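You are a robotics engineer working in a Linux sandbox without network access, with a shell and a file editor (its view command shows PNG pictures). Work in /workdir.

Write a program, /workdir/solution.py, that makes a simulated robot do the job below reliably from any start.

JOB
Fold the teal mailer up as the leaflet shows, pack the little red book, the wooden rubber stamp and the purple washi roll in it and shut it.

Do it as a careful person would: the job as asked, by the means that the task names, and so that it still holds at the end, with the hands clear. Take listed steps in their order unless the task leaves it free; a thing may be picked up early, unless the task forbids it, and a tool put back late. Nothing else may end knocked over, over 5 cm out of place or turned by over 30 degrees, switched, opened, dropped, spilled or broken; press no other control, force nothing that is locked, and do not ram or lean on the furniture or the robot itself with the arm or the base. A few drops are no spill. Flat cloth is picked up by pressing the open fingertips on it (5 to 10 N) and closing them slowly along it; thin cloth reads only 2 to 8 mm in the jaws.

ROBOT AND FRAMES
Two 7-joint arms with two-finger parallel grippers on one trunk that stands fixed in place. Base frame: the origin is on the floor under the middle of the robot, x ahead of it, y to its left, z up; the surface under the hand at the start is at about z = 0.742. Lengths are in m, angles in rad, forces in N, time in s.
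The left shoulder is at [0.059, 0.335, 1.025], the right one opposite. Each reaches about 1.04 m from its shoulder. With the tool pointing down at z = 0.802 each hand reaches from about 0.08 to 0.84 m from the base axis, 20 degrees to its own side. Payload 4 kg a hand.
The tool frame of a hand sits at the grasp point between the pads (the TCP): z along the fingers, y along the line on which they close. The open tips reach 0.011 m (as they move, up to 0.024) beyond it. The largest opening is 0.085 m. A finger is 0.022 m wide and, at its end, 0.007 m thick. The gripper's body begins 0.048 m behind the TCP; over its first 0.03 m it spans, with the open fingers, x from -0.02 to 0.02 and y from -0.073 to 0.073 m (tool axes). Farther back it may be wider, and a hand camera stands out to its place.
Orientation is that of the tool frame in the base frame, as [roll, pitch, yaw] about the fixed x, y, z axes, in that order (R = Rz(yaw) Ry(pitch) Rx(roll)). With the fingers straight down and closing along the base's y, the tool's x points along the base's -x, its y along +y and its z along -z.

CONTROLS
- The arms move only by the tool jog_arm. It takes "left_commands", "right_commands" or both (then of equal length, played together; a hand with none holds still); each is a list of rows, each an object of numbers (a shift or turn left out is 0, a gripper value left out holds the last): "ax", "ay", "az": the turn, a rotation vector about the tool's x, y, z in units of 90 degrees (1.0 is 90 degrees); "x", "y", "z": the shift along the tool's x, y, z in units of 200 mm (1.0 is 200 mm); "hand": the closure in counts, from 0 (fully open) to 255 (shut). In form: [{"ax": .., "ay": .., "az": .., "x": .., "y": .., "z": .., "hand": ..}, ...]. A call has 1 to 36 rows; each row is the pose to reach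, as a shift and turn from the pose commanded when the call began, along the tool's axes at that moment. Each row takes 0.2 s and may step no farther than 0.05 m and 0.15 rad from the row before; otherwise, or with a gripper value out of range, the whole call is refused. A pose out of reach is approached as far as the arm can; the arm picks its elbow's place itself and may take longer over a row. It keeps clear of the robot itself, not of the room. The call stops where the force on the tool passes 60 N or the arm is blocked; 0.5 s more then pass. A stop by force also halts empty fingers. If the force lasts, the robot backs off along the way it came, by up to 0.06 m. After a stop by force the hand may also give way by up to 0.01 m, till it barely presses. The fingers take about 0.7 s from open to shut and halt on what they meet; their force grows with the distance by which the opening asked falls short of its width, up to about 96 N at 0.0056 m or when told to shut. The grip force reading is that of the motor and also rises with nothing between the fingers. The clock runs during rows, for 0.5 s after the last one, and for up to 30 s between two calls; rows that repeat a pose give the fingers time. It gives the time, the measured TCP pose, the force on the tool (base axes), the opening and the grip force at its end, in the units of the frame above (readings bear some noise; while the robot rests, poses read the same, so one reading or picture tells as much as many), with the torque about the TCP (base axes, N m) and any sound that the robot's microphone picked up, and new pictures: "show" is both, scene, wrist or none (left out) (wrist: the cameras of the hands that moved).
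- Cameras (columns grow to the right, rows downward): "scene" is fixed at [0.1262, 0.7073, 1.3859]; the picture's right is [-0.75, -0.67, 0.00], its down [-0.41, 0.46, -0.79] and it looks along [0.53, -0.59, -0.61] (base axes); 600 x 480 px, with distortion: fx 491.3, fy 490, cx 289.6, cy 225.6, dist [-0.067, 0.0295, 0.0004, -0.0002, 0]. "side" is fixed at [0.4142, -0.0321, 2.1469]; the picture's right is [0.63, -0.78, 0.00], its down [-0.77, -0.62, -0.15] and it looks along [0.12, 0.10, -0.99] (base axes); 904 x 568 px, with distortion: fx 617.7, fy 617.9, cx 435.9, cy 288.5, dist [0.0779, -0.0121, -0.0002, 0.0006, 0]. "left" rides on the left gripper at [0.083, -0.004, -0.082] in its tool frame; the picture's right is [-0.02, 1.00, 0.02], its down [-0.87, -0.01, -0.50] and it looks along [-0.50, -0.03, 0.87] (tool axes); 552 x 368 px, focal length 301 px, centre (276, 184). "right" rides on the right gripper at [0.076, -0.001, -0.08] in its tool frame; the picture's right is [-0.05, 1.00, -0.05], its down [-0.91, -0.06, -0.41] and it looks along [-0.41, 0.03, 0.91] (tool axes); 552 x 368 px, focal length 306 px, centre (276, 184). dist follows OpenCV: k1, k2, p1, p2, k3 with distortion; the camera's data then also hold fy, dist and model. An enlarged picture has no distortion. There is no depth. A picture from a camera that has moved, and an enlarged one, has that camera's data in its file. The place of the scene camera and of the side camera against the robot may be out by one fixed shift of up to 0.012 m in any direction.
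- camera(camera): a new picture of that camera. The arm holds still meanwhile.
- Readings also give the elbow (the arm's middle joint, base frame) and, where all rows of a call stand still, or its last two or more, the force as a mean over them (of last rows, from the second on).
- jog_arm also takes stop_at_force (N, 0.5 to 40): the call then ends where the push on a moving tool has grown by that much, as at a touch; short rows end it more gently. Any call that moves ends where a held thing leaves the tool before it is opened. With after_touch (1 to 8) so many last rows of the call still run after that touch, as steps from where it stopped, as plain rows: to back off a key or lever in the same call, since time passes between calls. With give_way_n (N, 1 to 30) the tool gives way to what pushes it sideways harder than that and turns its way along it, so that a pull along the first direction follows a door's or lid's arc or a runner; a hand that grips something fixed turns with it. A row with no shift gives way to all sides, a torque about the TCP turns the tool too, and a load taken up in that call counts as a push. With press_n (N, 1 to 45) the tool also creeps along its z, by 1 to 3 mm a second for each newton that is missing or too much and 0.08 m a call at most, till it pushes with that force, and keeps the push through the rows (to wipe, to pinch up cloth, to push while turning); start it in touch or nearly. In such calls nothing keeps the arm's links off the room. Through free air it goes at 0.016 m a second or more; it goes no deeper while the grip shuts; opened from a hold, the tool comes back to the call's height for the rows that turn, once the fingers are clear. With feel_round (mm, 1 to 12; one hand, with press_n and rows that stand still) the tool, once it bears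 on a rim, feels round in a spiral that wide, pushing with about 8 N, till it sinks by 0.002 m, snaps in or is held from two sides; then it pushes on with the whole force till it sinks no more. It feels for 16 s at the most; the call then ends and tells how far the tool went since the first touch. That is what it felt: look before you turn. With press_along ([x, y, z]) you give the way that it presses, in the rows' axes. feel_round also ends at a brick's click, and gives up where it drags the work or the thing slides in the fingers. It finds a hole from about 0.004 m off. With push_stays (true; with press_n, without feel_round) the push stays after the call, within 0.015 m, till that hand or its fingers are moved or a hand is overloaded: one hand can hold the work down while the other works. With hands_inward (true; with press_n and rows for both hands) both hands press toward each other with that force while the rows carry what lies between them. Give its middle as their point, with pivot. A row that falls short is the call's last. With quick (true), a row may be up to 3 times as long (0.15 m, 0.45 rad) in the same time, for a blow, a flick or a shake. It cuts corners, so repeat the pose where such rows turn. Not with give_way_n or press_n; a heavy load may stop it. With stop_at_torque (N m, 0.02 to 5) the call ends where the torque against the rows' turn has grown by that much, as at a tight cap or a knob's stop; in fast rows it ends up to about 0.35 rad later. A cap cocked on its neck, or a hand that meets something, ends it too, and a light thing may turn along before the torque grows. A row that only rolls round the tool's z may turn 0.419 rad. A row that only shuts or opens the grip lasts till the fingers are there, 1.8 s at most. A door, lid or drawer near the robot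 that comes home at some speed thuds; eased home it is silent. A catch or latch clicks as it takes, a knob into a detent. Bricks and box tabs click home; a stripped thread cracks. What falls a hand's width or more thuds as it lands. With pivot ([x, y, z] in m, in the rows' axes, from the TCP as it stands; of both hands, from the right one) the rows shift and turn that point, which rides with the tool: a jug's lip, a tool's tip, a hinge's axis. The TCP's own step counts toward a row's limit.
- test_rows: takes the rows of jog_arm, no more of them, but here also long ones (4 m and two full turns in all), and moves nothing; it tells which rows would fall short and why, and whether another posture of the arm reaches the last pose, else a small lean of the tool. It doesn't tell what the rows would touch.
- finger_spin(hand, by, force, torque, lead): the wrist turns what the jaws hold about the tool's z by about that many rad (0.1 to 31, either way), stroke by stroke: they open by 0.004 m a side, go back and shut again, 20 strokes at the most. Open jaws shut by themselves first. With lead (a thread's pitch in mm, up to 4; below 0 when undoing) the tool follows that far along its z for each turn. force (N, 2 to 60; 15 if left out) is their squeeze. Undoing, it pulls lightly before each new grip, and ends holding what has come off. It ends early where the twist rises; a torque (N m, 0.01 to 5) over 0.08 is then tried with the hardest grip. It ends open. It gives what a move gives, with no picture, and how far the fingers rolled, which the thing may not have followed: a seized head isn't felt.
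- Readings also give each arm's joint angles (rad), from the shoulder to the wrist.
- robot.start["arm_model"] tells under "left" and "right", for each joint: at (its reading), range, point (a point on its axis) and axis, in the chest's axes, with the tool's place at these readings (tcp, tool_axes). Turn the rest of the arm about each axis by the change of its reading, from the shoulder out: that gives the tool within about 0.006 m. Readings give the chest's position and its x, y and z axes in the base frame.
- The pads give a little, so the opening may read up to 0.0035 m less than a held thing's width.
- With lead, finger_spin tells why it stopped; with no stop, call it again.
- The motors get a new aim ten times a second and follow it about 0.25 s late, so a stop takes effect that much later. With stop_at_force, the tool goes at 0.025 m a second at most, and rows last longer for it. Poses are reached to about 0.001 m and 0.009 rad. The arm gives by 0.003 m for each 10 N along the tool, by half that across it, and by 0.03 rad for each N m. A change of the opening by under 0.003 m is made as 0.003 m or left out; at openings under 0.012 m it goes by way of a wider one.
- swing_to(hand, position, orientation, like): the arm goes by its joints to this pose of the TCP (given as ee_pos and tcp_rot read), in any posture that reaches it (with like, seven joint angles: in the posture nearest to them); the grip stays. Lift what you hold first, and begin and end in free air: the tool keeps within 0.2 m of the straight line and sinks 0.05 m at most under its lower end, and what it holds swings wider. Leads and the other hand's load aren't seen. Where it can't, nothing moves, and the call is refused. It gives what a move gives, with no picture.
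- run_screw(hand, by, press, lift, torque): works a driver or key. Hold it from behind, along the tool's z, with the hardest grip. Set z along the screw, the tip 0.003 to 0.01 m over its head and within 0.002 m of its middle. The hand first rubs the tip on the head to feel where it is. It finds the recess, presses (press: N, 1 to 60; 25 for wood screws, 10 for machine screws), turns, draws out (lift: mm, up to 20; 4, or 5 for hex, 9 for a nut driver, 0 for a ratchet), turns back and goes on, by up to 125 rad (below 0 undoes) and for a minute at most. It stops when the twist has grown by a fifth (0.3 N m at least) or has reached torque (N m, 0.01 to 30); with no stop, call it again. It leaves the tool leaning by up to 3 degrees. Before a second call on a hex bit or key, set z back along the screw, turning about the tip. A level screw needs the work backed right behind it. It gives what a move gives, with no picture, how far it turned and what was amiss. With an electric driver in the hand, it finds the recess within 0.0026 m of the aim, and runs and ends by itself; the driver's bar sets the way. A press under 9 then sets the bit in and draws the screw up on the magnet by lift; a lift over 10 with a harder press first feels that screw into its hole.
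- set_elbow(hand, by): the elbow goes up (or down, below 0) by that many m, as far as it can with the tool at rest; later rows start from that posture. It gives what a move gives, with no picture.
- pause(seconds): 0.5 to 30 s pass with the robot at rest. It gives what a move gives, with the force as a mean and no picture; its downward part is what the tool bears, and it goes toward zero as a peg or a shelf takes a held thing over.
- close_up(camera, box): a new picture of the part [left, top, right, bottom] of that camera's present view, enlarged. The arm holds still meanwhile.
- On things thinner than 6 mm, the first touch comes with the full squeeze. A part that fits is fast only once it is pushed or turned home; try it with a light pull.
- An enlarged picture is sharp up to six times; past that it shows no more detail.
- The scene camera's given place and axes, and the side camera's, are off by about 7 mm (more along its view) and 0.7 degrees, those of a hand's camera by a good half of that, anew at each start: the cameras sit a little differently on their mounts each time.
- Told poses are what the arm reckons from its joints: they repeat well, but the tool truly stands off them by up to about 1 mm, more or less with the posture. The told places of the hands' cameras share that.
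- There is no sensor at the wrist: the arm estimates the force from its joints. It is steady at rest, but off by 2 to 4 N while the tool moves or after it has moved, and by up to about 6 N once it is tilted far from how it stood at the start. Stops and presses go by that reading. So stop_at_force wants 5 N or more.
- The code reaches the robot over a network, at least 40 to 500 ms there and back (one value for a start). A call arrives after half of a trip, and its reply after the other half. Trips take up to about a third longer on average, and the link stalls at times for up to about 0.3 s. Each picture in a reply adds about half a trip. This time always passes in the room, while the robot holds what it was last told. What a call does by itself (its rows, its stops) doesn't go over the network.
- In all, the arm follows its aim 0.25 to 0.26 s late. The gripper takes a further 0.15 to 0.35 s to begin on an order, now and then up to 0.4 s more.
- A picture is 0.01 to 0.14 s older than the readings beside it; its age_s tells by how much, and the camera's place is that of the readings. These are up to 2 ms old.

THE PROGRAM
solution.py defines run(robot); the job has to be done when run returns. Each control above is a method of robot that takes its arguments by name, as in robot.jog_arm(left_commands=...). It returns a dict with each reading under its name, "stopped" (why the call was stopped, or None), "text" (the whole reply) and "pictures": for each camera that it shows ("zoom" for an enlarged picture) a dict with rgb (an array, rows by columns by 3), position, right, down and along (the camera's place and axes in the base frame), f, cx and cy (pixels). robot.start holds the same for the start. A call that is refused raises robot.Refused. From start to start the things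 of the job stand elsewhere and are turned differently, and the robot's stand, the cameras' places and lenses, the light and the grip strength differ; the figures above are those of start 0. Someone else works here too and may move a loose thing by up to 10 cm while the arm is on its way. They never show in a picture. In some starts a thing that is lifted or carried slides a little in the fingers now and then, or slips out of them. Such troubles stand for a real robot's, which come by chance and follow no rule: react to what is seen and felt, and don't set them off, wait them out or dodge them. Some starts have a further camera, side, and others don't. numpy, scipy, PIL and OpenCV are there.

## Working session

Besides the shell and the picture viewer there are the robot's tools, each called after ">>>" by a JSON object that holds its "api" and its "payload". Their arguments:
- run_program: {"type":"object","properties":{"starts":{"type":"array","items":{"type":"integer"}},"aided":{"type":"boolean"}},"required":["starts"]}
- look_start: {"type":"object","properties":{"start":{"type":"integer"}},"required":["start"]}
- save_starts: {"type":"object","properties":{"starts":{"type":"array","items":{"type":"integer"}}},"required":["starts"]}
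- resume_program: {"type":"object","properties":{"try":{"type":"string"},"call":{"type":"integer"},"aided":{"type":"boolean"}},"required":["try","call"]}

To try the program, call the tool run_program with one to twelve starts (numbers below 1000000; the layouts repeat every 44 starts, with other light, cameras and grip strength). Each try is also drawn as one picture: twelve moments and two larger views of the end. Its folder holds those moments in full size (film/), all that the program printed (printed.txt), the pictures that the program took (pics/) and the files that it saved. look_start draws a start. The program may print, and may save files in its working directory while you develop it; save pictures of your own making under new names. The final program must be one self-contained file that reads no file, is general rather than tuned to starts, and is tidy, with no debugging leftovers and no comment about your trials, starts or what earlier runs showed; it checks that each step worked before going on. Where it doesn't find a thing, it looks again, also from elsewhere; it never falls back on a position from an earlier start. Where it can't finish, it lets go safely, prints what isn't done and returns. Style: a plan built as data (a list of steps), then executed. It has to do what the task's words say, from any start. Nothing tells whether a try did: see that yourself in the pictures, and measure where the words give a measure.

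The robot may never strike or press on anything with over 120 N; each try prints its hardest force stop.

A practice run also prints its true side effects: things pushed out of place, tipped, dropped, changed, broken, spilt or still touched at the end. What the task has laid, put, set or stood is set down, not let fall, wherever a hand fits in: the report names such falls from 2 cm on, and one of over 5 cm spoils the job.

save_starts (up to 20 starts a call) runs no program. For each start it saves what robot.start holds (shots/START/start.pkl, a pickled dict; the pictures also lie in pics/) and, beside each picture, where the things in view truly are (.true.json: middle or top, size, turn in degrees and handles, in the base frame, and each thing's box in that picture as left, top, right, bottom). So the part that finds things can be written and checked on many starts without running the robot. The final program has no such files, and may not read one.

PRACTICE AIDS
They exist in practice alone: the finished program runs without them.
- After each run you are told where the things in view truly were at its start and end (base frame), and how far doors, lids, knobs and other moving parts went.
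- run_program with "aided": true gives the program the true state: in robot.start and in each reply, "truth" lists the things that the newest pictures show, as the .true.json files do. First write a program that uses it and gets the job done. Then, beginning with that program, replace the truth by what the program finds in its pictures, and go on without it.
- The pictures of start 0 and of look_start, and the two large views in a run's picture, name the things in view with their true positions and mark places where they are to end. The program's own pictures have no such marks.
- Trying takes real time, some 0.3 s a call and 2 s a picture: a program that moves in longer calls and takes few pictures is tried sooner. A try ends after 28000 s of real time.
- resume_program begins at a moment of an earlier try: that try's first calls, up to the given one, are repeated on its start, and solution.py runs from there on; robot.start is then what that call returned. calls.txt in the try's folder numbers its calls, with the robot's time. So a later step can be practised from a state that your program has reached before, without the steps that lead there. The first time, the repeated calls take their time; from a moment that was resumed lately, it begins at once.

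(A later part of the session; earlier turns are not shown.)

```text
truly, at the end (base frame, m): teal mailer middle [0.503, 0.207, 0.733], turned -90.0 degrees; little red book middle [0.507, 0.259, 0.743], turned -4.0 degrees; teal mailer inside top [0.507, 0.207, 0.735], turned -90.0 degrees; wooden rubber stamp middle [0.478, 0.179, 0.743], turned -90.0 degrees; purple washi roll middle [0.531, 0.175, 0.743], turned -158.0 degrees; teal mailer left wall top middle [0.503, 0.302, 0.806], turned to 87.3 degrees (shut 90.0, open 0.0); teal mailer right wall top middle [0.502, 0.112, 0.806], turned to 88.4 degrees (shut 90.0, open 0.0); teal mailer left lid wing middle [0.505, 0.292, 0.777], turned to 93.9 degrees (shut 90.0, open 0.0); teal mailer lid middle [0.503, 0.207, 0.804], turned to 91.5 degrees (shut 90.0, open 0.0); teal mailer right back ear middle [0.534, 0.112, 0.768], turned to 89.5 degrees (shut 90.0, open 0.0); teal mailer left front ear middle [0.471, 0.302, 0.769], turned to 89.5 degrees (shut 90.0, open 0.0); teal mailer left inner wall middle [0.503, 0.298, 0.771], turned to 92.1 degrees (shut 90.0, open 0.0); teal mailer left outer wall middle [0.503, 0.306, 0.77], turned to 89.6 degrees (shut 90.0, open 0.0); teal mailer right outer wall middle [0.502, 0.109, 0.77], turned to 89.6 degrees (shut 90.0, open 0.0); teal mailer right lid wing middle [0.504, 0.122, 0.777], turned to 93.4 degrees (shut 90.0, open 0.0); teal mailer right inner wall middle [0.502, 0.116, 0.771], turned to 91.1 degrees (shut 90.0, open 0.0)
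truly, parts that move: teal mailer back wall turns from 90 (shut) to 0 (open) degrees: -0 at the start, -0 to 163.2 on the way, 90.8 at the end; teal mailer right back ear turns from 90 (shut) to 0 (open) degrees: 0 at the start, -78.8 to 162.6 on the way, 89.5 at the end; teal mailer right outer wall turns from 90 (shut) to 0 (open) degrees: -0 at the start, -0 to 90.3 on the way, 89.6 at the end; teal mailer lid turns from 90 (shut) to 0 (open) degrees: -0 at the start, -26.6 to 91.5 on the way, 91.5 at the end; teal mailer right wall top turns from 90 (shut) to 0 (open) degrees: 0 at the start, -0.4 to 98.3 on the way, 88.4 at the end; teal mailer right lid wing turns from 90 (shut) to 0 (open) degrees: 0 at the start, 0 to 161.3 on the way, 93.4 at the end; teal mailer front wall turns from 90 (shut) to 0 (open) degrees: 0 at the start, 0 to 161.7 on the way, 89.4 at the end; teal mailer left back ear turns from 90 (shut) to 0 (open) degrees: 0 at the start, -78.8 to 165.4 on the way, 89.5 at the end
The mailer is folded, packed and shut.

start 40: the program ran to its end; ended at 763 s after 426 calls; force stops 0; side effects: none; picture: runs/056_start40/film.png
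truly, at the start (base frame, m): teal mailer middle [0.405, 0.244, 0.749], turned -103.0 degrees; little red book middle [0.521, -0.151, 0.762], turned -76.0 degrees; teal mailer inside top [0.409, 0.243, 0.75], turned -103.0 degrees; wooden rubber stamp middle [0.349, -0.182, 0.762], turned -44.0 degrees; purple washi roll middle [0.443, -0.167, 0.762], turned -109.0 degrees; order board middle [0.446, -0.156, 0.754], turned -89.0 degrees; teal mailer back wall middle [0.498, 0.221, 0.749], turned to -0.0 degrees (shut 90.0, open 0.0); teal mailer left back ear middle [0.525, 0.34, 0.749], turned to 0.0 degrees (shut 90.0, open 0.0); teal mailer left outer wall middle [0.436, 0.375, 0.749], turned to -0.0 degrees (shut 90.0, open 0.0); teal mailer lid middle [0.589, 0.2, 0.749], turned to -0.0 degrees (shut 90.0, open 0.0); teal mailer left lid wing middle [0.615, 0.311, 0.749], turned to 0.0 degrees (shut 90.0, open 0.0); teal mailer left wall top middle [0.445, 0.414, 0.749], turned to 0.0 degrees (shut 90.0, open 0.0); teal mailer right back ear middle [0.468, 0.104, 0.749], turned to 0.0 degrees (shut 90.0, open 0.0); folded red t-shirt middle [0.561, -0.367, 0.777]; teal mailer front wall middle [0.312, 0.266, 0.749], turned to 0.0 degrees (shut 90.0, open 0.0); folded red t-shirt middle [0.565, -0.359, 0.757]
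truly, at the end (base frame, m): teal mailer middle [0.5, 0.199, 0.749], turned -89.0 degrees; little red book middle [0.504, 0.247, 0.759], turned 179.0 degrees; teal mailer inside top [0.504, 0.199, 0.75], turned -89.0 degrees; wooden rubber stamp middle [0.472, 0.173, 0.759], turned 91.0 degrees; purple washi roll middle [0.53, 0.171, 0.759], turned -75.0 degrees; teal mailer left wall top middle [0.499, 0.294, 0.822], turned to 88.6 degrees (shut 90.0, open 0.0); teal mailer right wall top middle [0.501, 0.103, 0.822], turned to 87.9 degrees (shut 90.0, open 0.0); teal mailer left lid wing middle [0.501, 0.284, 0.792], turned to 93.6 degrees (shut 90.0, open 0.0); teal mailer lid middle [0.5, 0.199, 0.819], turned to 91.5 degrees (shut 90.0, open 0.0); teal mailer left front ear middle [0.466, 0.293, 0.784], turned to 89.5 degrees (shut 90.0, open 0.0); teal mailer left inner wall middle [0.499, 0.29, 0.786], turned to 90.8 degrees (shut 90.0, open 0.0); teal mailer left outer wall middle [0.499, 0.297, 0.786], turned to 89.6 degrees (shut 90.0, open 0.0); teal mailer right outer wall middle [0.501, 0.1, 0.786], turned to 89.6 degrees (shut 90.0, open 0.0); teal mailer right lid wing middle [0.503, 0.113, 0.792], turned to 93.4 degrees (shut 90.0, open 0.0); teal mailer left back ear middle [0.531, 0.294, 0.784], turned to 89.5 degrees (shut 90.0, open 0.0); teal mailer right inner wall middle [0.501, 0.107, 0.786], turned to 91.6 degrees (shut 90.0, open 0.0)
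truly, parts that move: teal mailer back wall turns from 90 (shut) to 0 (open) degrees: -0 at the start, -0 to 163 on the way, 90.8 at the end; teal mailer left back ear turns from 90 (shut) to 0 (open) degrees: 0 at the start, -78.8 to 165.7 on the way, 89.5 at the end; teal mailer left outer wall turns from 90 (shut) to 0 (open) degrees: -0 at the start, -0 to 90.4 on the way, 89.6 at the end; teal mailer lid turns from 90 (shut) to 0 (open) degrees: -0 at the start, -26.1 to 91.5 on the way, 91.5 at the end; teal mailer left lid wing turns from 90 (shut) to 0 (open) degrees: 0 at the start, 0 to 160.1 on the way, 93.6 at the end; teal mailer left wall top turns from 90 (shut) to 0 (open) degrees: 0 at the start, 0 to 99.1 on the way, 88.6 at the end; teal mailer right back ear turns from 90 (shut) to 0 (open) degrees: 0 at the start, -78.8 to 161.7 on the way, 89.5 at the end; teal mailer front wall turns from 90 (shut) to 0 (open) degrees: 0 at the start, 0 to 161.1 on the way, 89.4 at the end
The mailer is folded, packed and shut.

start 41: the program ran to its end; ended at 882 s after 386 calls; force stops 0; side effects: none; picture: runs/056_start41/film.png
truly, at the start (base frame, m): teal mailer middle [0.46, 0.224, 0.732], turned -76.0 degrees; little red book middle [0.498, -0.215, 0.745], turned 11.0 degrees; teal mailer inside top [0.464, 0.225, 0.734], turned -76.0 degrees; wooden rubber stamp middle [0.339, -0.161, 0.746], turned -178.0 degrees; purple washi roll middle [0.423, -0.17, 0.745], turned 103.0 degrees; order board middle [0.416, -0.189, 0.738], turned -96.0 degrees; teal mailer back wall middle [0.553, 0.247, 0.732], turned to -0.0 degrees (shut 90.0, open 0.0); teal mailer front wall middle [0.368, 0.2, 0.732], turned to 0.0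 degrees (shut 90.0, open 0.0); teal mailer right back ear middle [0.581, 0.129, 0.732], turned to 0.0 degrees (shut 90.0, open 0.0); teal mailer right outer wall middle [0.493, 0.093, 0.732], turned to -0.0 degrees (shut 90.0, open 0.0); teal mailer left back ear middle [0.521, 0.365, 0.732], turned to 0.0 degrees (shut 90.0, open 0.0); teal mailer left outer wall middle [0.427, 0.355, 0.732], turned to -0.0 degrees (shut 90.0, open 0.0); teal mailer lid middle [0.644, 0.271, 0.732], turned to -0.0 degrees (shut 90.0, open 0.0); folded red t-shirt middle [0.596, -0.403, 0.761]; teal mailer right front ear middle [0.399, 0.083, 0.732], turned to -0.0 degrees (shut 90.0, open 0.0); teal mailer right wall top middle [0.503, 0.054, 0.732], turned to 0.0 degrees (shut 90.0, open 0.0)
truly, at the end (base frame, m): teal mailer middle [0.496, 0.207, 0.732], turned -90.0 degrees; little red book middle [0.499, 0.254, 0.742], turned 178.0 degrees; teal mailer inside top [0.5, 0.207, 0.734], turned -90.0 degrees; wooden rubber stamp middle [0.468, 0.179, 0.742], turned -90.0 degrees; purple washi roll middle [0.523, 0.176, 0.742], turned 133.0 degrees; teal mailer left wall top middle [0.497, 0.302, 0.806], turned to 88.3 degrees (shut 90.0, open 0.0); teal mailer right wall top middle [0.496, 0.112, 0.806], turned to 87.5 degrees (shut 90.0, open 0.0); teal mailer left lid wing middle [0.498, 0.292, 0.776], turned to 93.2 degrees (shut 90.0, open 0.0); teal mailer lid middle [0.497, 0.207, 0.803], turned to 91.5 degrees (shut 90.0, open 0.0); teal mailer right back ear middle [0.528, 0.112, 0.767], turned to 89.5 degrees (shut 90.0, open 0.0); teal mailer left front ear middle [0.464, 0.302, 0.768], turned to 89.5 degrees (shut 90.0, open 0.0); teal mailer left inner wall middle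 [0.497, 0.298, 0.77], turned to 91.1 degrees (shut 90.0, open 0.0); teal mailer left outer wall middle [0.497, 0.305, 0.769], turned to 89.6 degrees (shut 90.0, open 0.0); teal mailer right outer wall middle [0.496, 0.108, 0.769], turned to 89.6 degrees (shut 90.0, open 0.0); teal mailer right lid wing middle [0.497, 0.122, 0.776], turned to 94.2 degrees (shut 90.0, open 0.0); teal mailer right inner wall middle [0.496, 0.115, 0.77], turned to 91.9 degrees (shut 90.0, open 0.0)
truly, parts that move: teal mailer back wall turns from 90 (shut) to 0 (open) degrees: -0 at the start, -0 to 163.3 on the way, 90.8 at the end; teal mailer front wall turns from 90 (shut) to 0 (open) degrees: 0 at the start, 0 to 161.6 on the way, 89.4 at the end; teal mailer right back ear turns from 90 (shut) to 0 (open) degrees: 0 at the start, -78.8 to 162.4 on the way, 89.5 at the end; teal mailer right outer wall turns from 90 (shut) to 0 (open) degrees: -0 at the start, -0 to 90.4 on the way, 89.6 at the end; teal mailer left back ear turns from 90 (shut) to 0 (open) degrees: 0 at the start, -78.8 to 163.8 on the way, 89.5 at the end; teal mailer left outer wall turns from 90 (shut) to 0 (open) degrees: -0 at the start, -0 to 90.4 on the way, 89.6 at the end; teal mailer lid turns from 90 (shut) to 0 (open) degrees: -0 at the start, -26.7 to 91.5 on the way, 91.5 at the end; teal mailer right front ear turns from 90 (shut) to 0 (open) degrees: -0 at the start, -78.9 to 171.9 on the way, 89.5 at the end
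The mailer is folded, packed and shut.

start 42: the program ran to its end; ended at 676 s after 384 calls; force stops 0; side effects: none; picture: runs/056_start42/film.png
truly, at the start (base frame, m): teal mailer middle [0.434, 0.218, 0.74], turned -64.0 degrees; little red book middle [0.598, -0.188, 0.752], turned 74.0 degrees; teal mailer inside top [0.438, 0.22, 0.742], turned -64.0 degrees; wooden rubber stamp middle [0.501, -0.198, 0.753], turned 156.0 degrees; purple washi roll middle [0.433, -0.17, 0.753], turned 50.0 degrees; teal mailer back wall middle [0.52, 0.261, 0.74], turned to -0.0 degrees (shut 90.0, open 0.0); teal mailer right back ear middle [0.573, 0.152, 0.74], turned to 0.0 degrees (shut 90.0, open 0.0); teal mailer left back ear middle [0.464, 0.369, 0.74], turned to 0.0 degrees (shut 90.0, open 0.0); teal mailer lid middle [0.604, 0.303, 0.74], turned to -0.0 degrees (shut 90.0, open 0.0); teal mailer right outer wall middle [0.494, 0.097, 0.74], turned to -0.0 degrees (shut 90.0, open 0.0); teal mailer left outer wall middle [0.374, 0.339, 0.74], turned to -0.0 degrees (shut 90.0, open 0.0); teal mailer front wall middle [0.349, 0.176, 0.74], turned to 0.0 degrees (shut 90.0, open 0.0); teal mailer right lid wing middle [0.655, 0.2, 0.74], turned to 0.0 degrees (shut 90.0, open 0.0); teal mailer left lid wing middle [0.553, 0.405, 0.74], turned to 0.0 degrees (shut 90.0, open 0.0); teal mailer right wall top middle [0.512, 0.062, 0.74], turned to 0.0 degrees (shut 90.0, open 0.0); teal mailer left wall top middle [0.356, 0.375, 0.74], turned to 0.0 degrees (shut 90.0, open 0.0)
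truly, at the end (base frame, m): teal mailer middle [0.505, 0.201, 0.74], turned -91.0 degrees; little red book middle [0.509, 0.245, 0.749], turned -3.0 degrees; wooden rubber stamp middle [0.479, 0.173, 0.75], turned -92.0 degrees; purple washi roll middle [0.531, 0.169, 0.75], turned 78.0 degrees; teal mailer left wall top middle [0.508, 0.296, 0.813], turned to 87.2 degrees (shut 90.0, open 0.0); teal mailer right wall top middle [0.503, 0.105, 0.813], turned to 87.5 degrees (shut 90.0, open 0.0); teal mailer left lid wing middle [0.509, 0.286, 0.784], turned to 94.0 degrees (shut 90.0, open 0.0); teal mailer lid middle [0.506, 0.201, 0.811], turned to 91.5 degrees (shut 90.0, open 0.0); teal mailer left front ear middle [0.475, 0.297, 0.776], turned to 89.5 degrees (shut 90.0, open 0.0); teal mailer right back ear middle [0.535, 0.105, 0.775], turned to 89.5 degrees (shut 90.0, open 0.0); teal mailer left inner wall middle [0.508, 0.292, 0.778], turned to 92.2 degrees (shut 90.0, open 0.0); teal mailer left outer wall middle [0.508, 0.299, 0.777], turned to 89.6 degrees (shut 90.0, open 0.0); teal mailer right outer wall middle [0.503, 0.102, 0.777], turned to 89.6 degrees (shut 90.0, open 0.0); teal mailer left back ear middle [0.54, 0.295, 0.775], turned to 89.5 degrees (shut 90.0, open 0.0); teal mailer right lid wing middle [0.505, 0.116, 0.784], turned to 94.7 degrees (shut 90.0, open 0.0); teal mailer right inner wall middle [0.503, 0.109, 0.778], turned to 91.9 degrees (shut 90.0, open 0.0)
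truly, parts that move: teal mailer back wall turns from 90 (shut) to 0 (open) degrees: -0 at the start, -0 to 163.2 on the way, 90.8 at the end; teal mailer right back ear turns from 90 (shut) to 0 (open) degrees: 0 at the start, -78.8 to 164.1 on the way, 89.5 at the end; teal mailer left back ear turns from 90 (shut) to 0 (open) degrees: 0 at the start, -78.8 to 165.7 on the way, 89.5 at the end; teal mailer lid turns from 90 (shut) to 0 (open) degrees: -0 at the start, -26.5 to 91.5 on the way, 91.5 at the end; teal mailer right outer wall turns from 90 (shut) to 0 (open) degrees: -0 at the start, -0 to 90.4 on the way, 89.6 at the end; teal mailer left outer wall turns from 90 (shut) to 0 (open) degrees: -0 at the start, -0 to 90.4 on the way, 89.6 at the end; teal mailer front wall turns from 90 (shut) to 0 (open) degrees: 0 at the start, 0 to 161.6 on the way, 89.4 at the end; teal mailer right lid wing turns from 90 (shut) to 0 (open) degrees: 0 at the start, 0 to 162 on the way, 94.7 at the end
The mailer is folded, packed and shut.

start 43: the program ran to its end; ended at 882 s after 407 calls; force stops 0; side effects: none; picture: runs/056_start43/film.png
truly, at the start (base frame, m): teal mailer middle [0.595, 0.197, 0.75], turned -122.0 degrees; little red book middle [0.63, -0.216, 0.761], turned -92.0 degrees; teal mailer inside top [0.599, 0.195, 0.751], turned -122.0 degrees; wooden rubber stamp middle [0.559, -0.186, 0.763], turned 79.0 degrees; purple washi roll middle [0.491, -0.19, 0.762], turned -136.0 degrees; teal mailer front wall middle [0.514, 0.247, 0.75], turned to 0.0 degrees (shut 90.0, open 0.0); teal mailer right front ear middle [0.452, 0.143, 0.75], turned to -0.0 degrees (shut 90.0, open 0.0); order board middle [0.553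, -0.197, 0.755], turned -96.0 degrees; teal mailer left front ear middle [0.579, 0.35, 0.75], turned to -0.0 degrees (shut 90.0, open 0.0); teal mailer right outer wall middle [0.525, 0.082, 0.75], turned to -0.0 degrees (shut 90.0, open 0.0); teal mailer right wall top middle [0.504, 0.048, 0.75], turned to 0.0 degrees (shut 90.0, open 0.0); teal mailer left outer wall middle [0.666, 0.312, 0.75], turned to -0.0 degrees (shut 90.0, open 0.0); teal mailer back wall middle [0.677, 0.147, 0.75], turned to -0.0 degrees (shut 90.0, open 0.0); teal mailer right inner wall middle [0.483, 0.015, 0.75], turned to 0.0 degrees (shut 90.0, open 0.0); teal mailer right back ear middle [0.612, 0.044, 0.75], turned to 0.0 degrees (shut 90.0, open 0.0); teal mailer left wall top middle [0.687, 0.346, 0.75], turned to 0.0 degrees (shut 90.0, open 0.0)
truly, at the end (base frame, m): teal mailer middle [0.503, 0.199, 0.75], turned -91.0 degrees; little red book middle [0.508, 0.246, 0.759], turned 177.0 degrees; wooden rubber stamp middle [0.476, 0.171, 0.76], turned 89.0 degrees; purple washi roll middle [0.53, 0.168, 0.759], turned -107.0 degrees; teal mailer left wall top middle [0.505, 0.294, 0.823], turned to 88.7 degrees (shut 90.0, open 0.0); teal mailer right wall top middle [0.501, 0.104, 0.823], turned to 87.3 degrees (shut 90.0, open 0.0); teal mailer left lid wing middle [0.506, 0.284, 0.793], turned to 94.1 degrees (shut 90.0, open 0.0); teal mailer right back ear middle [0.533, 0.103, 0.785], turned to 89.5 degrees (shut 90.0, open 0.0); teal mailer lid middle [0.504, 0.199, 0.821], turned to 91.5 degrees (shut 90.0, open 0.0); teal mailer left front ear middle [0.472, 0.295, 0.785], turned to 89.5 degrees (shut 90.0, open 0.0); teal mailer left inner wall middle [0.505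, 0.29, 0.787], turned to 90.7 degrees (shut 90.0, open 0.0); teal mailer left outer wall middle [0.505, 0.297, 0.787], turned to 89.6 degrees (shut 90.0, open 0.0); teal mailer right outer wall middle [0.501, 0.1, 0.787], turned to 89.6 degrees (shut 90.0, open 0.0); teal mailer right lid wing middle [0.503, 0.113, 0.793], turned to 93.3 degrees (shut 90.0, open 0.0); teal mailer left back ear middle [0.537, 0.293, 0.785], turned to 89.5 degrees (shut 90.0, open 0.0); teal mailer right inner wall middle [0.501, 0.107, 0.787], turned to 92.2 degrees (shut 90.0, open 0.0)
truly, parts that move: teal mailer front wall turns from 90 (shut) to 0 (open) degrees: 0 at the start, 0 to 161.3 on the way, 89.4 at the end; teal mailer right front ear turns from 90 (shut) to 0 (open) degrees: -0 at the start, -78.3 to 172 on the way, 89.5 at the end; teal mailer left front ear turns from 90 (shut) to 0 (open) degrees: -0 at the start, -78.3 to 171.7 on the way, 89.5 at the end; teal mailer right outer wall turns from 90 (shut) to 0 (open) degrees: -0 at the start, -0 to 90.4 on the way, 89.6 at the end; teal mailer right wall top turns from 90 (shut) to 0 (open) degrees: 0 at the start, -0.4 to 99.1 on the way, 87.3 at the end; teal mailer left outer wall turns from 90 (shut) to 0 (open) degrees: -0 at the start, -0.1 to 90.4 on the way, 89.6 at the end; teal mailer back wall turns from 90 (shut) to 0 (open) degrees: -0 at the start, -0 to 162.8 on the way, 90.8 at the end; teal mailer right inner wall turns from 90 (shut) to 0 (open) degrees: 0 at the start, 0 to 110.3 on the way, 92.2 at the end
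The mailer is folded, packed and shut.
```

```bash
cd /workdir && ls src dev && wc -l src/*.py && tail -25 runs/056_start34/calls.txt | cut -c1-260 && echo ---- && tail -25 runs/056_start37/calls.txt | cut -c1-260
```

```text
dev:
at
b
b2
d4
data.py
dry.py
e1.py
e2.py
e3.py
ed.py
edge.py
final
final_046.py
final_051.py
final_055.py
find.py
harness.py
l
last
lib.py
lifts
mont.py
n
peek.py
rect.py
s
t1.py
t2.py
t3.py
t4.py
t5.py
t6.py
trays.py
tt
v
x1.py

src:
a_core.py
b_see.py
c_things.py
d_fold.py
e_pack.py
f_shut.py
z_plan.py
  329 src/a_core.py
  347 src/b_see.py
  115 src/c_things.py
  412 src/d_fold.py
  197 src/e_pack.py
  157 src/f_shut.py
  166 src/z_plan.py
 1723 total
277 514.9 s camera
278 515.4 s camera
279 517.1 s jog_arm
280 519.4 s jog_arm
281 522.4 s jog_arm
282 523.7 s jog_arm
283 525.1 s jog_arm
284 525.3 s camera
285 527.6 s jog_arm
286 528.9 s jog_arm
287 530.4 s jog_arm
288 532.9 s jog_arm
289 533.0 s camera
290 537.6 s jog_arm
291 538.5 s swing_to
292 538.7 s camera
293 540.2 s jog_arm
294 541.4 s jog_arm
295 542.3 s jog_arm
296 545.3 s jog_arm
297 546.8 s jog_arm
298 552.3 s jog_arm
299 554.4 s jog_arm
300 555.8 s jog_arm
301 561.3 s jog_arm
----
231 500.3 s camera
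232 502.7 s jog_arm
233 503.1 s camera
234 505.5 s jog_arm
235 507.4 s jog_arm
236 510.1 s jog_arm
237 510.5 s camera
238 512.1 s jog_arm
239 520.4 s jog_arm
240 521.9 s jog_arm
241 525.8 s jog_arm
242 526.2 s close_up
243 526.8 s camera
244 527.4 s camera
245 528.2 s camera
246 529.9 s jog_arm
247 531.7 s jog_arm
248 534.2 s jog_arm
249 535.9 s jog_arm
250 541.6 s jog_arm
251 546.5 s jog_arm
252 548.9 s jog_arm
253 550.8 s jog_arm
254 556.4 s jog_arm
255 557.5 s jog_arm
```

View /workdir/runs/056_start34/film.png

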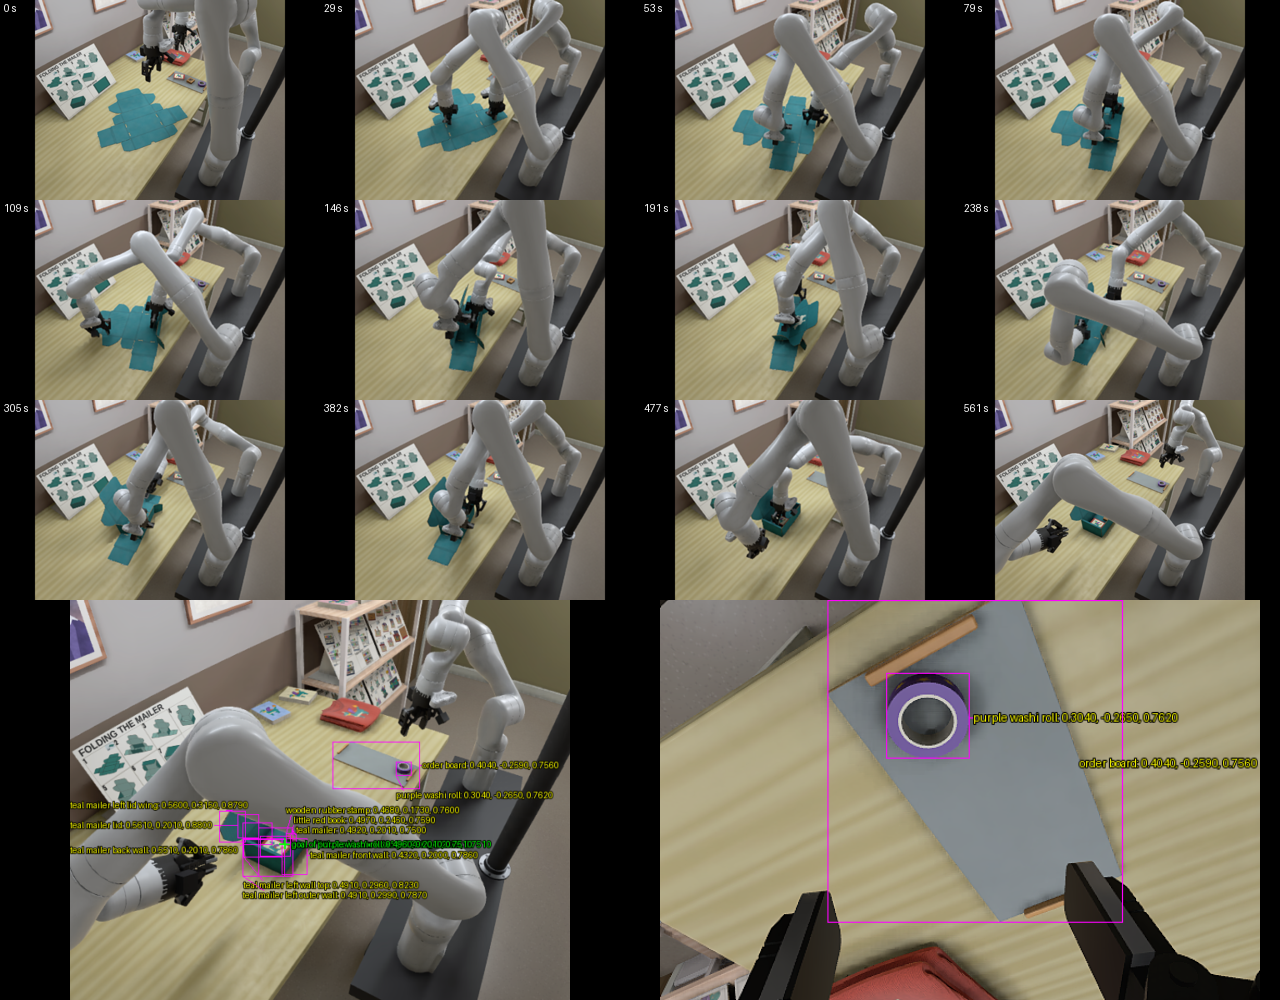

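View /workdir/runs/056_start37/film.png

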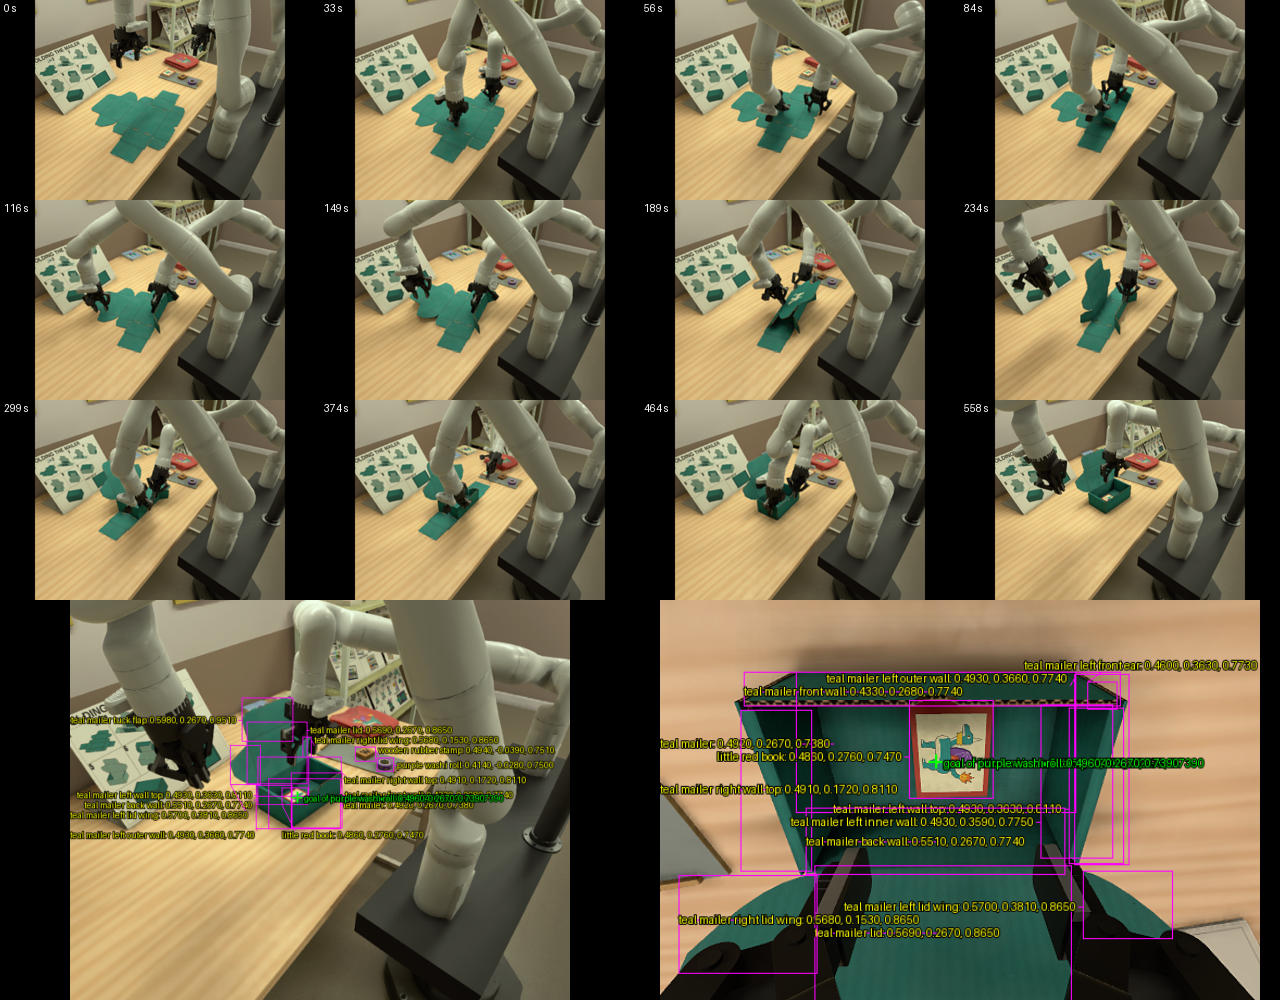

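```bash
cd /workdir && cat src/a_core.py
```

```text
"""Fold a roll-end mailer, pack three things in it and shut it.

Lengths are in mm and angles in degrees, except where the robot is spoken to. The work is laid out in
the mailer's frame: origin on the table under the middle of its floor, x to the lid, y to the left, z up.
"""
import re
from collections import namedtuple
from contextlib import suppress

import cv2
import numpy as np
from scipy.optimize import minimize
from scipy.spatial.transform import Rotation

X, Y, Z = np.eye(3)
SIDE = {"left": 1, "right": -1}
OTHER = {"left": "right", "right": "left"}


class Failed(Exception):
    """A step did not do what it should."""


class Missed(Failed):
    """A wall did not come up with the finger. The step can be begun again."""


def sin(angle):
    return np.sin(np.radians(angle))


def cos(angle):
    return np.cos(np.radians(angle))


def bearing(vector):
    return np.degrees(np.arctan2(vector[1], vector[0]))


def wrap(angle, period=360):
    return (angle + period / 2) % period - period / 2


def turn(axis, angle=1.0):
    """The rotation about an axis by its length times the angle."""
    return Rotation.from_rotvec(np.radians(np.asarray(axis, float) * angle)).as_matrix()


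def spread(first, last, step):
    """Even steps from first to last, both included."""
    return np.linspace(first, last, int(np.ceil(abs(last - first) / step)) + 1)


# ---------------------------------------------------------------- the mailer

CARD = 3.0
Panel = namedtuple("Panel", "parent hinge out outline")


def cut_blank():
    """The panels as they lie flat: parent, a point of the crease, the way out from it, the outline."""
    def panel(parent, hinge, out, outline, flip=(1, 1)):
        return Panel(parent, np.append(np.multiply(hinge, flip), CARD / 2),
                     np.append(np.multiply(out, flip), 0.0), np.multiply(outline, flip).astype(float))

    def mirrored(half, flip):
        return half + [tuple(np.multiply(corner, flip)) for corner in reversed(half)]

    ear = [(63, 95), (131, 95), (128, 126), (114.5, 149.5), (66.5, 149.5), (63, 146)]
    inner = [(56.3, 177.9), (53.2, 249.5), (43, 249.5), (41, 252.5), (23, 252.5), (21, 249.5)]
    wing = [(135, 87), (137, 100), (143, 113), (152, 125), (165, 138), (182, 151), (218, 151), (240, 87)]
    front = [(-59, 95), (-132, 95), (-132, 12), (-123.5, 8.5), (-120, 2)]
    flap = [(246.7, 83), (293, 83), (303, 80), (310, 73), (313, 63)]
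    panels = {
        "floor": panel(None, (0, 0), (1, 0), mirrored([(-59, 98.2), (59, 98.2)], (1, -1))),
        "front": panel("floor", (-59, 0), (-1, 0), mirrored(front, (1, -1))),
        "back": panel("floor", (59, 0), (1, 0), mirrored([(59, 95), (132, 95)], (1, -1))),
        "lid": panel("back", (132, 0), (1, 0), mirrored([(132, 87), (246.7, 87)], (1, -1))),
        "flap": panel("lid", (246.7, 0), (1, 0), mirrored(flap, (1, -1))),
    }
    for side, s in SIDE.items():
        panels[side + " front ear"] = panel("front", (59, 95), (0, 1), ear, (-1, s))
        panels[side + " back ear"] = panel("back", (59, 95), (0, 1), ear, (1, s))
        panels[side + " outer"] = panel("floor", (0, 98.2), (0, 1), mirrored([(60.5, 98.2), (60.5, 171.3)], (-1, 1)), (1, s))
        panels[side + " top"] = panel(side + " outer", (0, 171.3), (0, 1), mirrored([(56.3, 171.3), (56.3, 177.9)], (-1, 1)), (1, s))
        panels[side + " inner"] = panel(side + " top", (0, 177.9), (0, 1), mirrored(inner, (-1, 1)), (1, s))
        panels[side + " wing"] = panel("lid", (132, 87), (0, 1), wing, (1, s))
    return panels


PANELS = cut_blank()


class Mailer:
    """What is known of the mailer: where it is and how far each crease is bent."""

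    def __init__(self, origin=(0, 0, 0), yaw=0.0):
        self.origin = np.array(origin, float)
        self.yaw = yaw
        self.bend = dict.fromkeys(PANELS, 0.0)

    @property
    def axes(self):
        return turn(Z, self.yaw)

    def to_base(self, points):
        return np.asarray(points, float) @ self.axes.T + self.origin

    def from_base(self, points):
        return (np.asarray(points, float) - self.origin) @ self.axes

    def placements(self):
        """For each panel, the rotation and shift that take it from lying flat to where it is now."""
        placed = {}
        for name, panel in PANELS.items():
            rotation, shift = placed.get(panel.parent, (np.eye(3), np.zeros(3)))
            bent = rotation @ turn(np.cross(panel.out, Z), self.bend[name])
            placed[name] = bent, shift + (rotation - bent) @ panel.hinge
        return placed

    def bent(self, **bends):
        """The mailer as it would be with these creases bent otherwise."""
        other = Mailer(self.origin, self.yaw)
        other.bend = {**self.bend, **bends}
        return other

    def spot(self, name, point):
        """Where a point of a panel, given as on the flat blank, is now."""
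        rotation, shift = self.placements()[name]
        return rotation @ point + shift

    def crease(self, name, at=None):
        """A panel's crease as it stands now, abreast of the point of the flat blank that is given."""
        panel = PANELS[name]
        rotation, shift = self.placements()[panel.parent]
        point = panel.hinge if at is None else np.append(at, CARD / 2)
        point = point - panel.out * ((point - panel.hinge) @ panel.out)
        return Crease(rotation @ point + shift, rotation @ panel.out, rotation @ Z)


class Crease(namedtuple("Crease", "point out up")):
    """A point on a crease, the way its panel runs when unbent, and the way it bends from there."""

    def along(self, angle):
        return self.out * cos(angle) + self.up * sin(angle)

    def ahead(self, angle):
        return self.along(angle + 90)

    def back_face(self, angle, radius):
        return self.point + radius * self.along(angle) - CARD / 2 * self.ahead(angle)

    def carry(self, point, angle):
        """Where a point gets to that turns about the crease by this angle."""
        return self.point + turn(np.cross(self.out, self.up), angle) @ (point - self.point)


# ---------------------------------------------------------------- the hands

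SHOULDER = {hand: (59, 335 * s, 1025) for hand, s in SIDE.items()}
ARM, WRIST, OPEN = 705.0, 310.0, 85.0
TIP, BACKING, HALF_FINGER = 7.0, 12.0, 11.0
Pose = namedtuple("Pose", "tcp rotation width")
SHORT = re.compile(r"as far as the arm can: row (\d+).*?short by ([\d.]+) m and ([\d.]+) rad")


def stance(camera, lean=(0, 0)):
    """A hand pointing down with its camera at this bearing, then leaning so far toward x and y."""
    return turn([-lean[1], lean[0], 0]) @ turn(Z, camera) @ np.diag([1.0, -1.0, -1.0])


def stance_angles(hand, rotation):
    """The camera's bearing, within the wrist's range, and the lean of a hand."""
    up = -rotation[:, 2]
    lean = up[:2] / max(np.hypot(*up[:2]), 1e-9) * np.degrees(np.arccos(np.clip(up[2], -1, 1)))
    camera = bearing(turn([lean[1], -lean[0], 0]) @ rotation[:, 0])
    middle = -45 * SIDE[hand]
    return np.array([middle + wrap(camera - middle), *lean])


def tip_reach(width):
    """How far the fingertips stand beyond the TCP at this opening."""
    return 11 + 57 * (np.sqrt(1 - (max(width, 0) / 114 - 0.0976) ** 2) - 0.7617)


def tips_at(point, rotation, width=0.0):
    """The pose that puts the middle between the fingertips at the point."""
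    return Pose(np.asarray(point, float) - rotation[:, 2] * tip_reach(width), rotation, width)


def tips_of(pose):
    return pose.tcp + pose.rotation[:, 2] * tip_reach(pose.width)


def finger_stands_out(rotation, back, direction):
    """How far a fingertip, whose back faces the given way, stands out in a direction from the end of its pad."""
    x, _, z = rotation.T @ direction
    y = back @ direction
    return max(HALF_FINGER * abs(x) + TIP * max(y, 0), 7 * abs(x) + BACKING * y - 9 * z)


class Hands:
    """Moves the hands through poses that are given in the mailer's frame."""

    def __init__(self, robot, mailer):
        self.robot, self.mailer = robot, mailer
        self.reading = robot.start
        self.aim = {hand: self.read_pose(hand) for hand in SIDE}
        self.clicks = 0

    def read_pose(self, hand):
        return Pose(np.array(self.reading[hand + "_ee_pos"]) * 1000,
                    Rotation.from_euler("xyz", self.reading[hand + "_tcp_rot"]).as_matrix(),
                    self.reading[hand + "_gripper_width"] * 1000)

    def heard(self, reply):
        self.clicks += reply["text"].count("click")
        return reply

    def take_aim_from_reading(self, hand):
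        self.aim[hand] = self.read_pose(hand)._replace(width=self.aim[hand].width)

    def swing(self, hand, pose, like):
        goal = Pose(self.mailer.to_base(pose.tcp), self.mailer.axes @ pose.rotation, self.aim[hand].width)
        self.reading = self.robot.swing_to(hand=hand, position=(goal.tcp / 1000).tolist(), like=list(like),
                                           orientation=Rotation.from_matrix(goal.rotation).as_euler("xyz").tolist())
        self.aim[hand] = goal

    def in_mailer_frame(self, pose):
        return Pose(self.mailer.from_base(pose.tcp), self.mailer.axes.T @ pose.rotation, pose.width)

    def asked(self, hand):
        return self.in_mailer_frame(self.aim[hand])

    def tips(self, hand):
        return tips_of(self.in_mailer_frame(self.read_pose(hand)))

    def held_off(self, hand):
        """How far the fingertips are from where they were sent."""
        return self.tips(hand) - tips_of(self.asked(hand))

    def width(self, hand):
        return self.read_pose(hand).width

    def force(self, hand):
        return np.array(self.reading[hand + "_wrist_force"]) @ self.mailer.axes

    def shifted(self, hand, by=(0, 0, 0), width=None):
        pose = self.asked(hand)
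        return Pose(pose.tcp + by, pose.rotation, pose.width if width is None else width)

    def within_reach(self, hand, pose):
        """The pose, drawn level toward the shoulder as far as the arm's length calls for."""
        wrist = pose.tcp - WRIST * pose.rotation[:, 2] - self.mailer.from_base(SHOULDER[hand])
        level = np.hypot(*wrist[:2])
        return pose._replace(tcp=pose.tcp - (wrist - wrist[2] * Z) * max(0, 1 - np.sqrt(ARM ** 2 - wrist[2] ** 2) / level))

    def go(self, hand, *poses, **options):
        return self.go_together({hand: poses}, **options)

    def go_freely(self, paths):
        """A move that ends in free air, where it shows if the robot has shifted its aim on some earlier touch."""
        self.go_together(paths)
        for hand in paths:
            if np.linalg.norm(self.read_pose(hand).tcp - self.aim[hand].tcp) > 2.0:
                try:
                    self.swing(hand, self.asked(hand), self.reading[hand + "_joint angles"])
                except self.robot.Refused:
                    self.take_aim_from_reading(hand)

    def go_together(self, paths, step=40.0, rest=0, **options):
        """Follow a list of poses with each hand. Tells whether they got to the end without a touch or a loss."""
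        rows, undisturbed = self.cut_into_rows(paths, step), True
        rows += rows[-1:] * rest
        while rows:
            chunk = rows[:36]
            commands = {hand + "_commands": [self.row(hand, poses[hand]) for poses in chunk] for hand in paths}
            self.reading = self.heard(self.robot.jog_arm(**commands, **options))
            self.aim.update(chunk[-1])
            stopped, short = self.reading["stopped"] or "", SHORT.search(self.reading["text"])
            if not stopped and not short:
                rows = rows[36:]
                continue
            aims = dict(self.aim)
            for hand in SIDE:
                if hand in paths or stopped and np.linalg.norm(self.force(hand)) < 10:
                    self.take_aim_from_reading(hand)
            if "left the tool" in stopped:
                row = re.search(r"row (\d+)", stopped)
                rows, undisturbed = rows[(int(row[1]) if row else len(chunk)) - 1:], False
            elif stopped and "stop_at_force" in options:
                return False
            elif stopped or float(short[2]) > 0.008 or float(short[3]) > 0.12:
                raise Failed("a move fell short: " + (stopped or "out of reach"))
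            else:
                rows = rows[int(short[1]):]
            paths = {hand: [self.in_mailer_frame(poses.get(hand, aims[hand])) for poses in rows] for hand in (SIDE if stopped else paths)}
            rows = self.cut_into_rows(paths, 40)
        return undisturbed

    def cut_into_rows(self, paths, step):
        rows, now = [], {hand: self.aim[hand] for hand in paths}
        for index in range(max(map(len, paths.values()))):
            legs, count = {}, 1
            for hand, poses in paths.items():
                pose = poses[min(index, len(poses) - 1)]
                goal = Pose(self.mailer.to_base(pose.tcp), self.mailer.axes @ pose.rotation, pose.width)
                start, end = (np.array([*p.tcp, *stance_angles(hand, p.rotation), p.width]) for p in (now[hand], goal))
                change = end - start
                count = max(count, np.linalg.norm(change[:3]) / step, np.linalg.norm(change[3:6]) / 8.0)
                legs[hand], now[hand] = (start, change), goal
            count = int(np.ceil(count - 1e-6))
            while True:
                cut = [{hand: Pose(v[:3], stance(v[3], v[4:6]), v[6]) for hand, (start, change) in legs.items()
                        for v in [start + change * k / count]} for k in range(count + 1)]
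                if all(np.trace(a[hand].rotation.T @ b[hand].rotation) > 1 + 2 * np.cos(0.146)
                       for a, b in zip(cut, cut[1:]) for hand in legs):
                    break
                count += 1
            rows += cut[1:]
        return rows

    def row(self, hand, pose):
        aim = self.aim[hand]
        shift = aim.rotation.T @ (pose.tcp - aim.tcp) / 200
        twist = Rotation.from_matrix(aim.rotation.T @ pose.rotation).as_rotvec() / (np.pi / 2)
        closure = np.clip(255 * (1 - pose.width / OPEN), 0, 255)
        return dict(zip(("x", "y", "z", "ax", "ay", "az", "hand"), map(float, (*shift, *twist, closure))))
```

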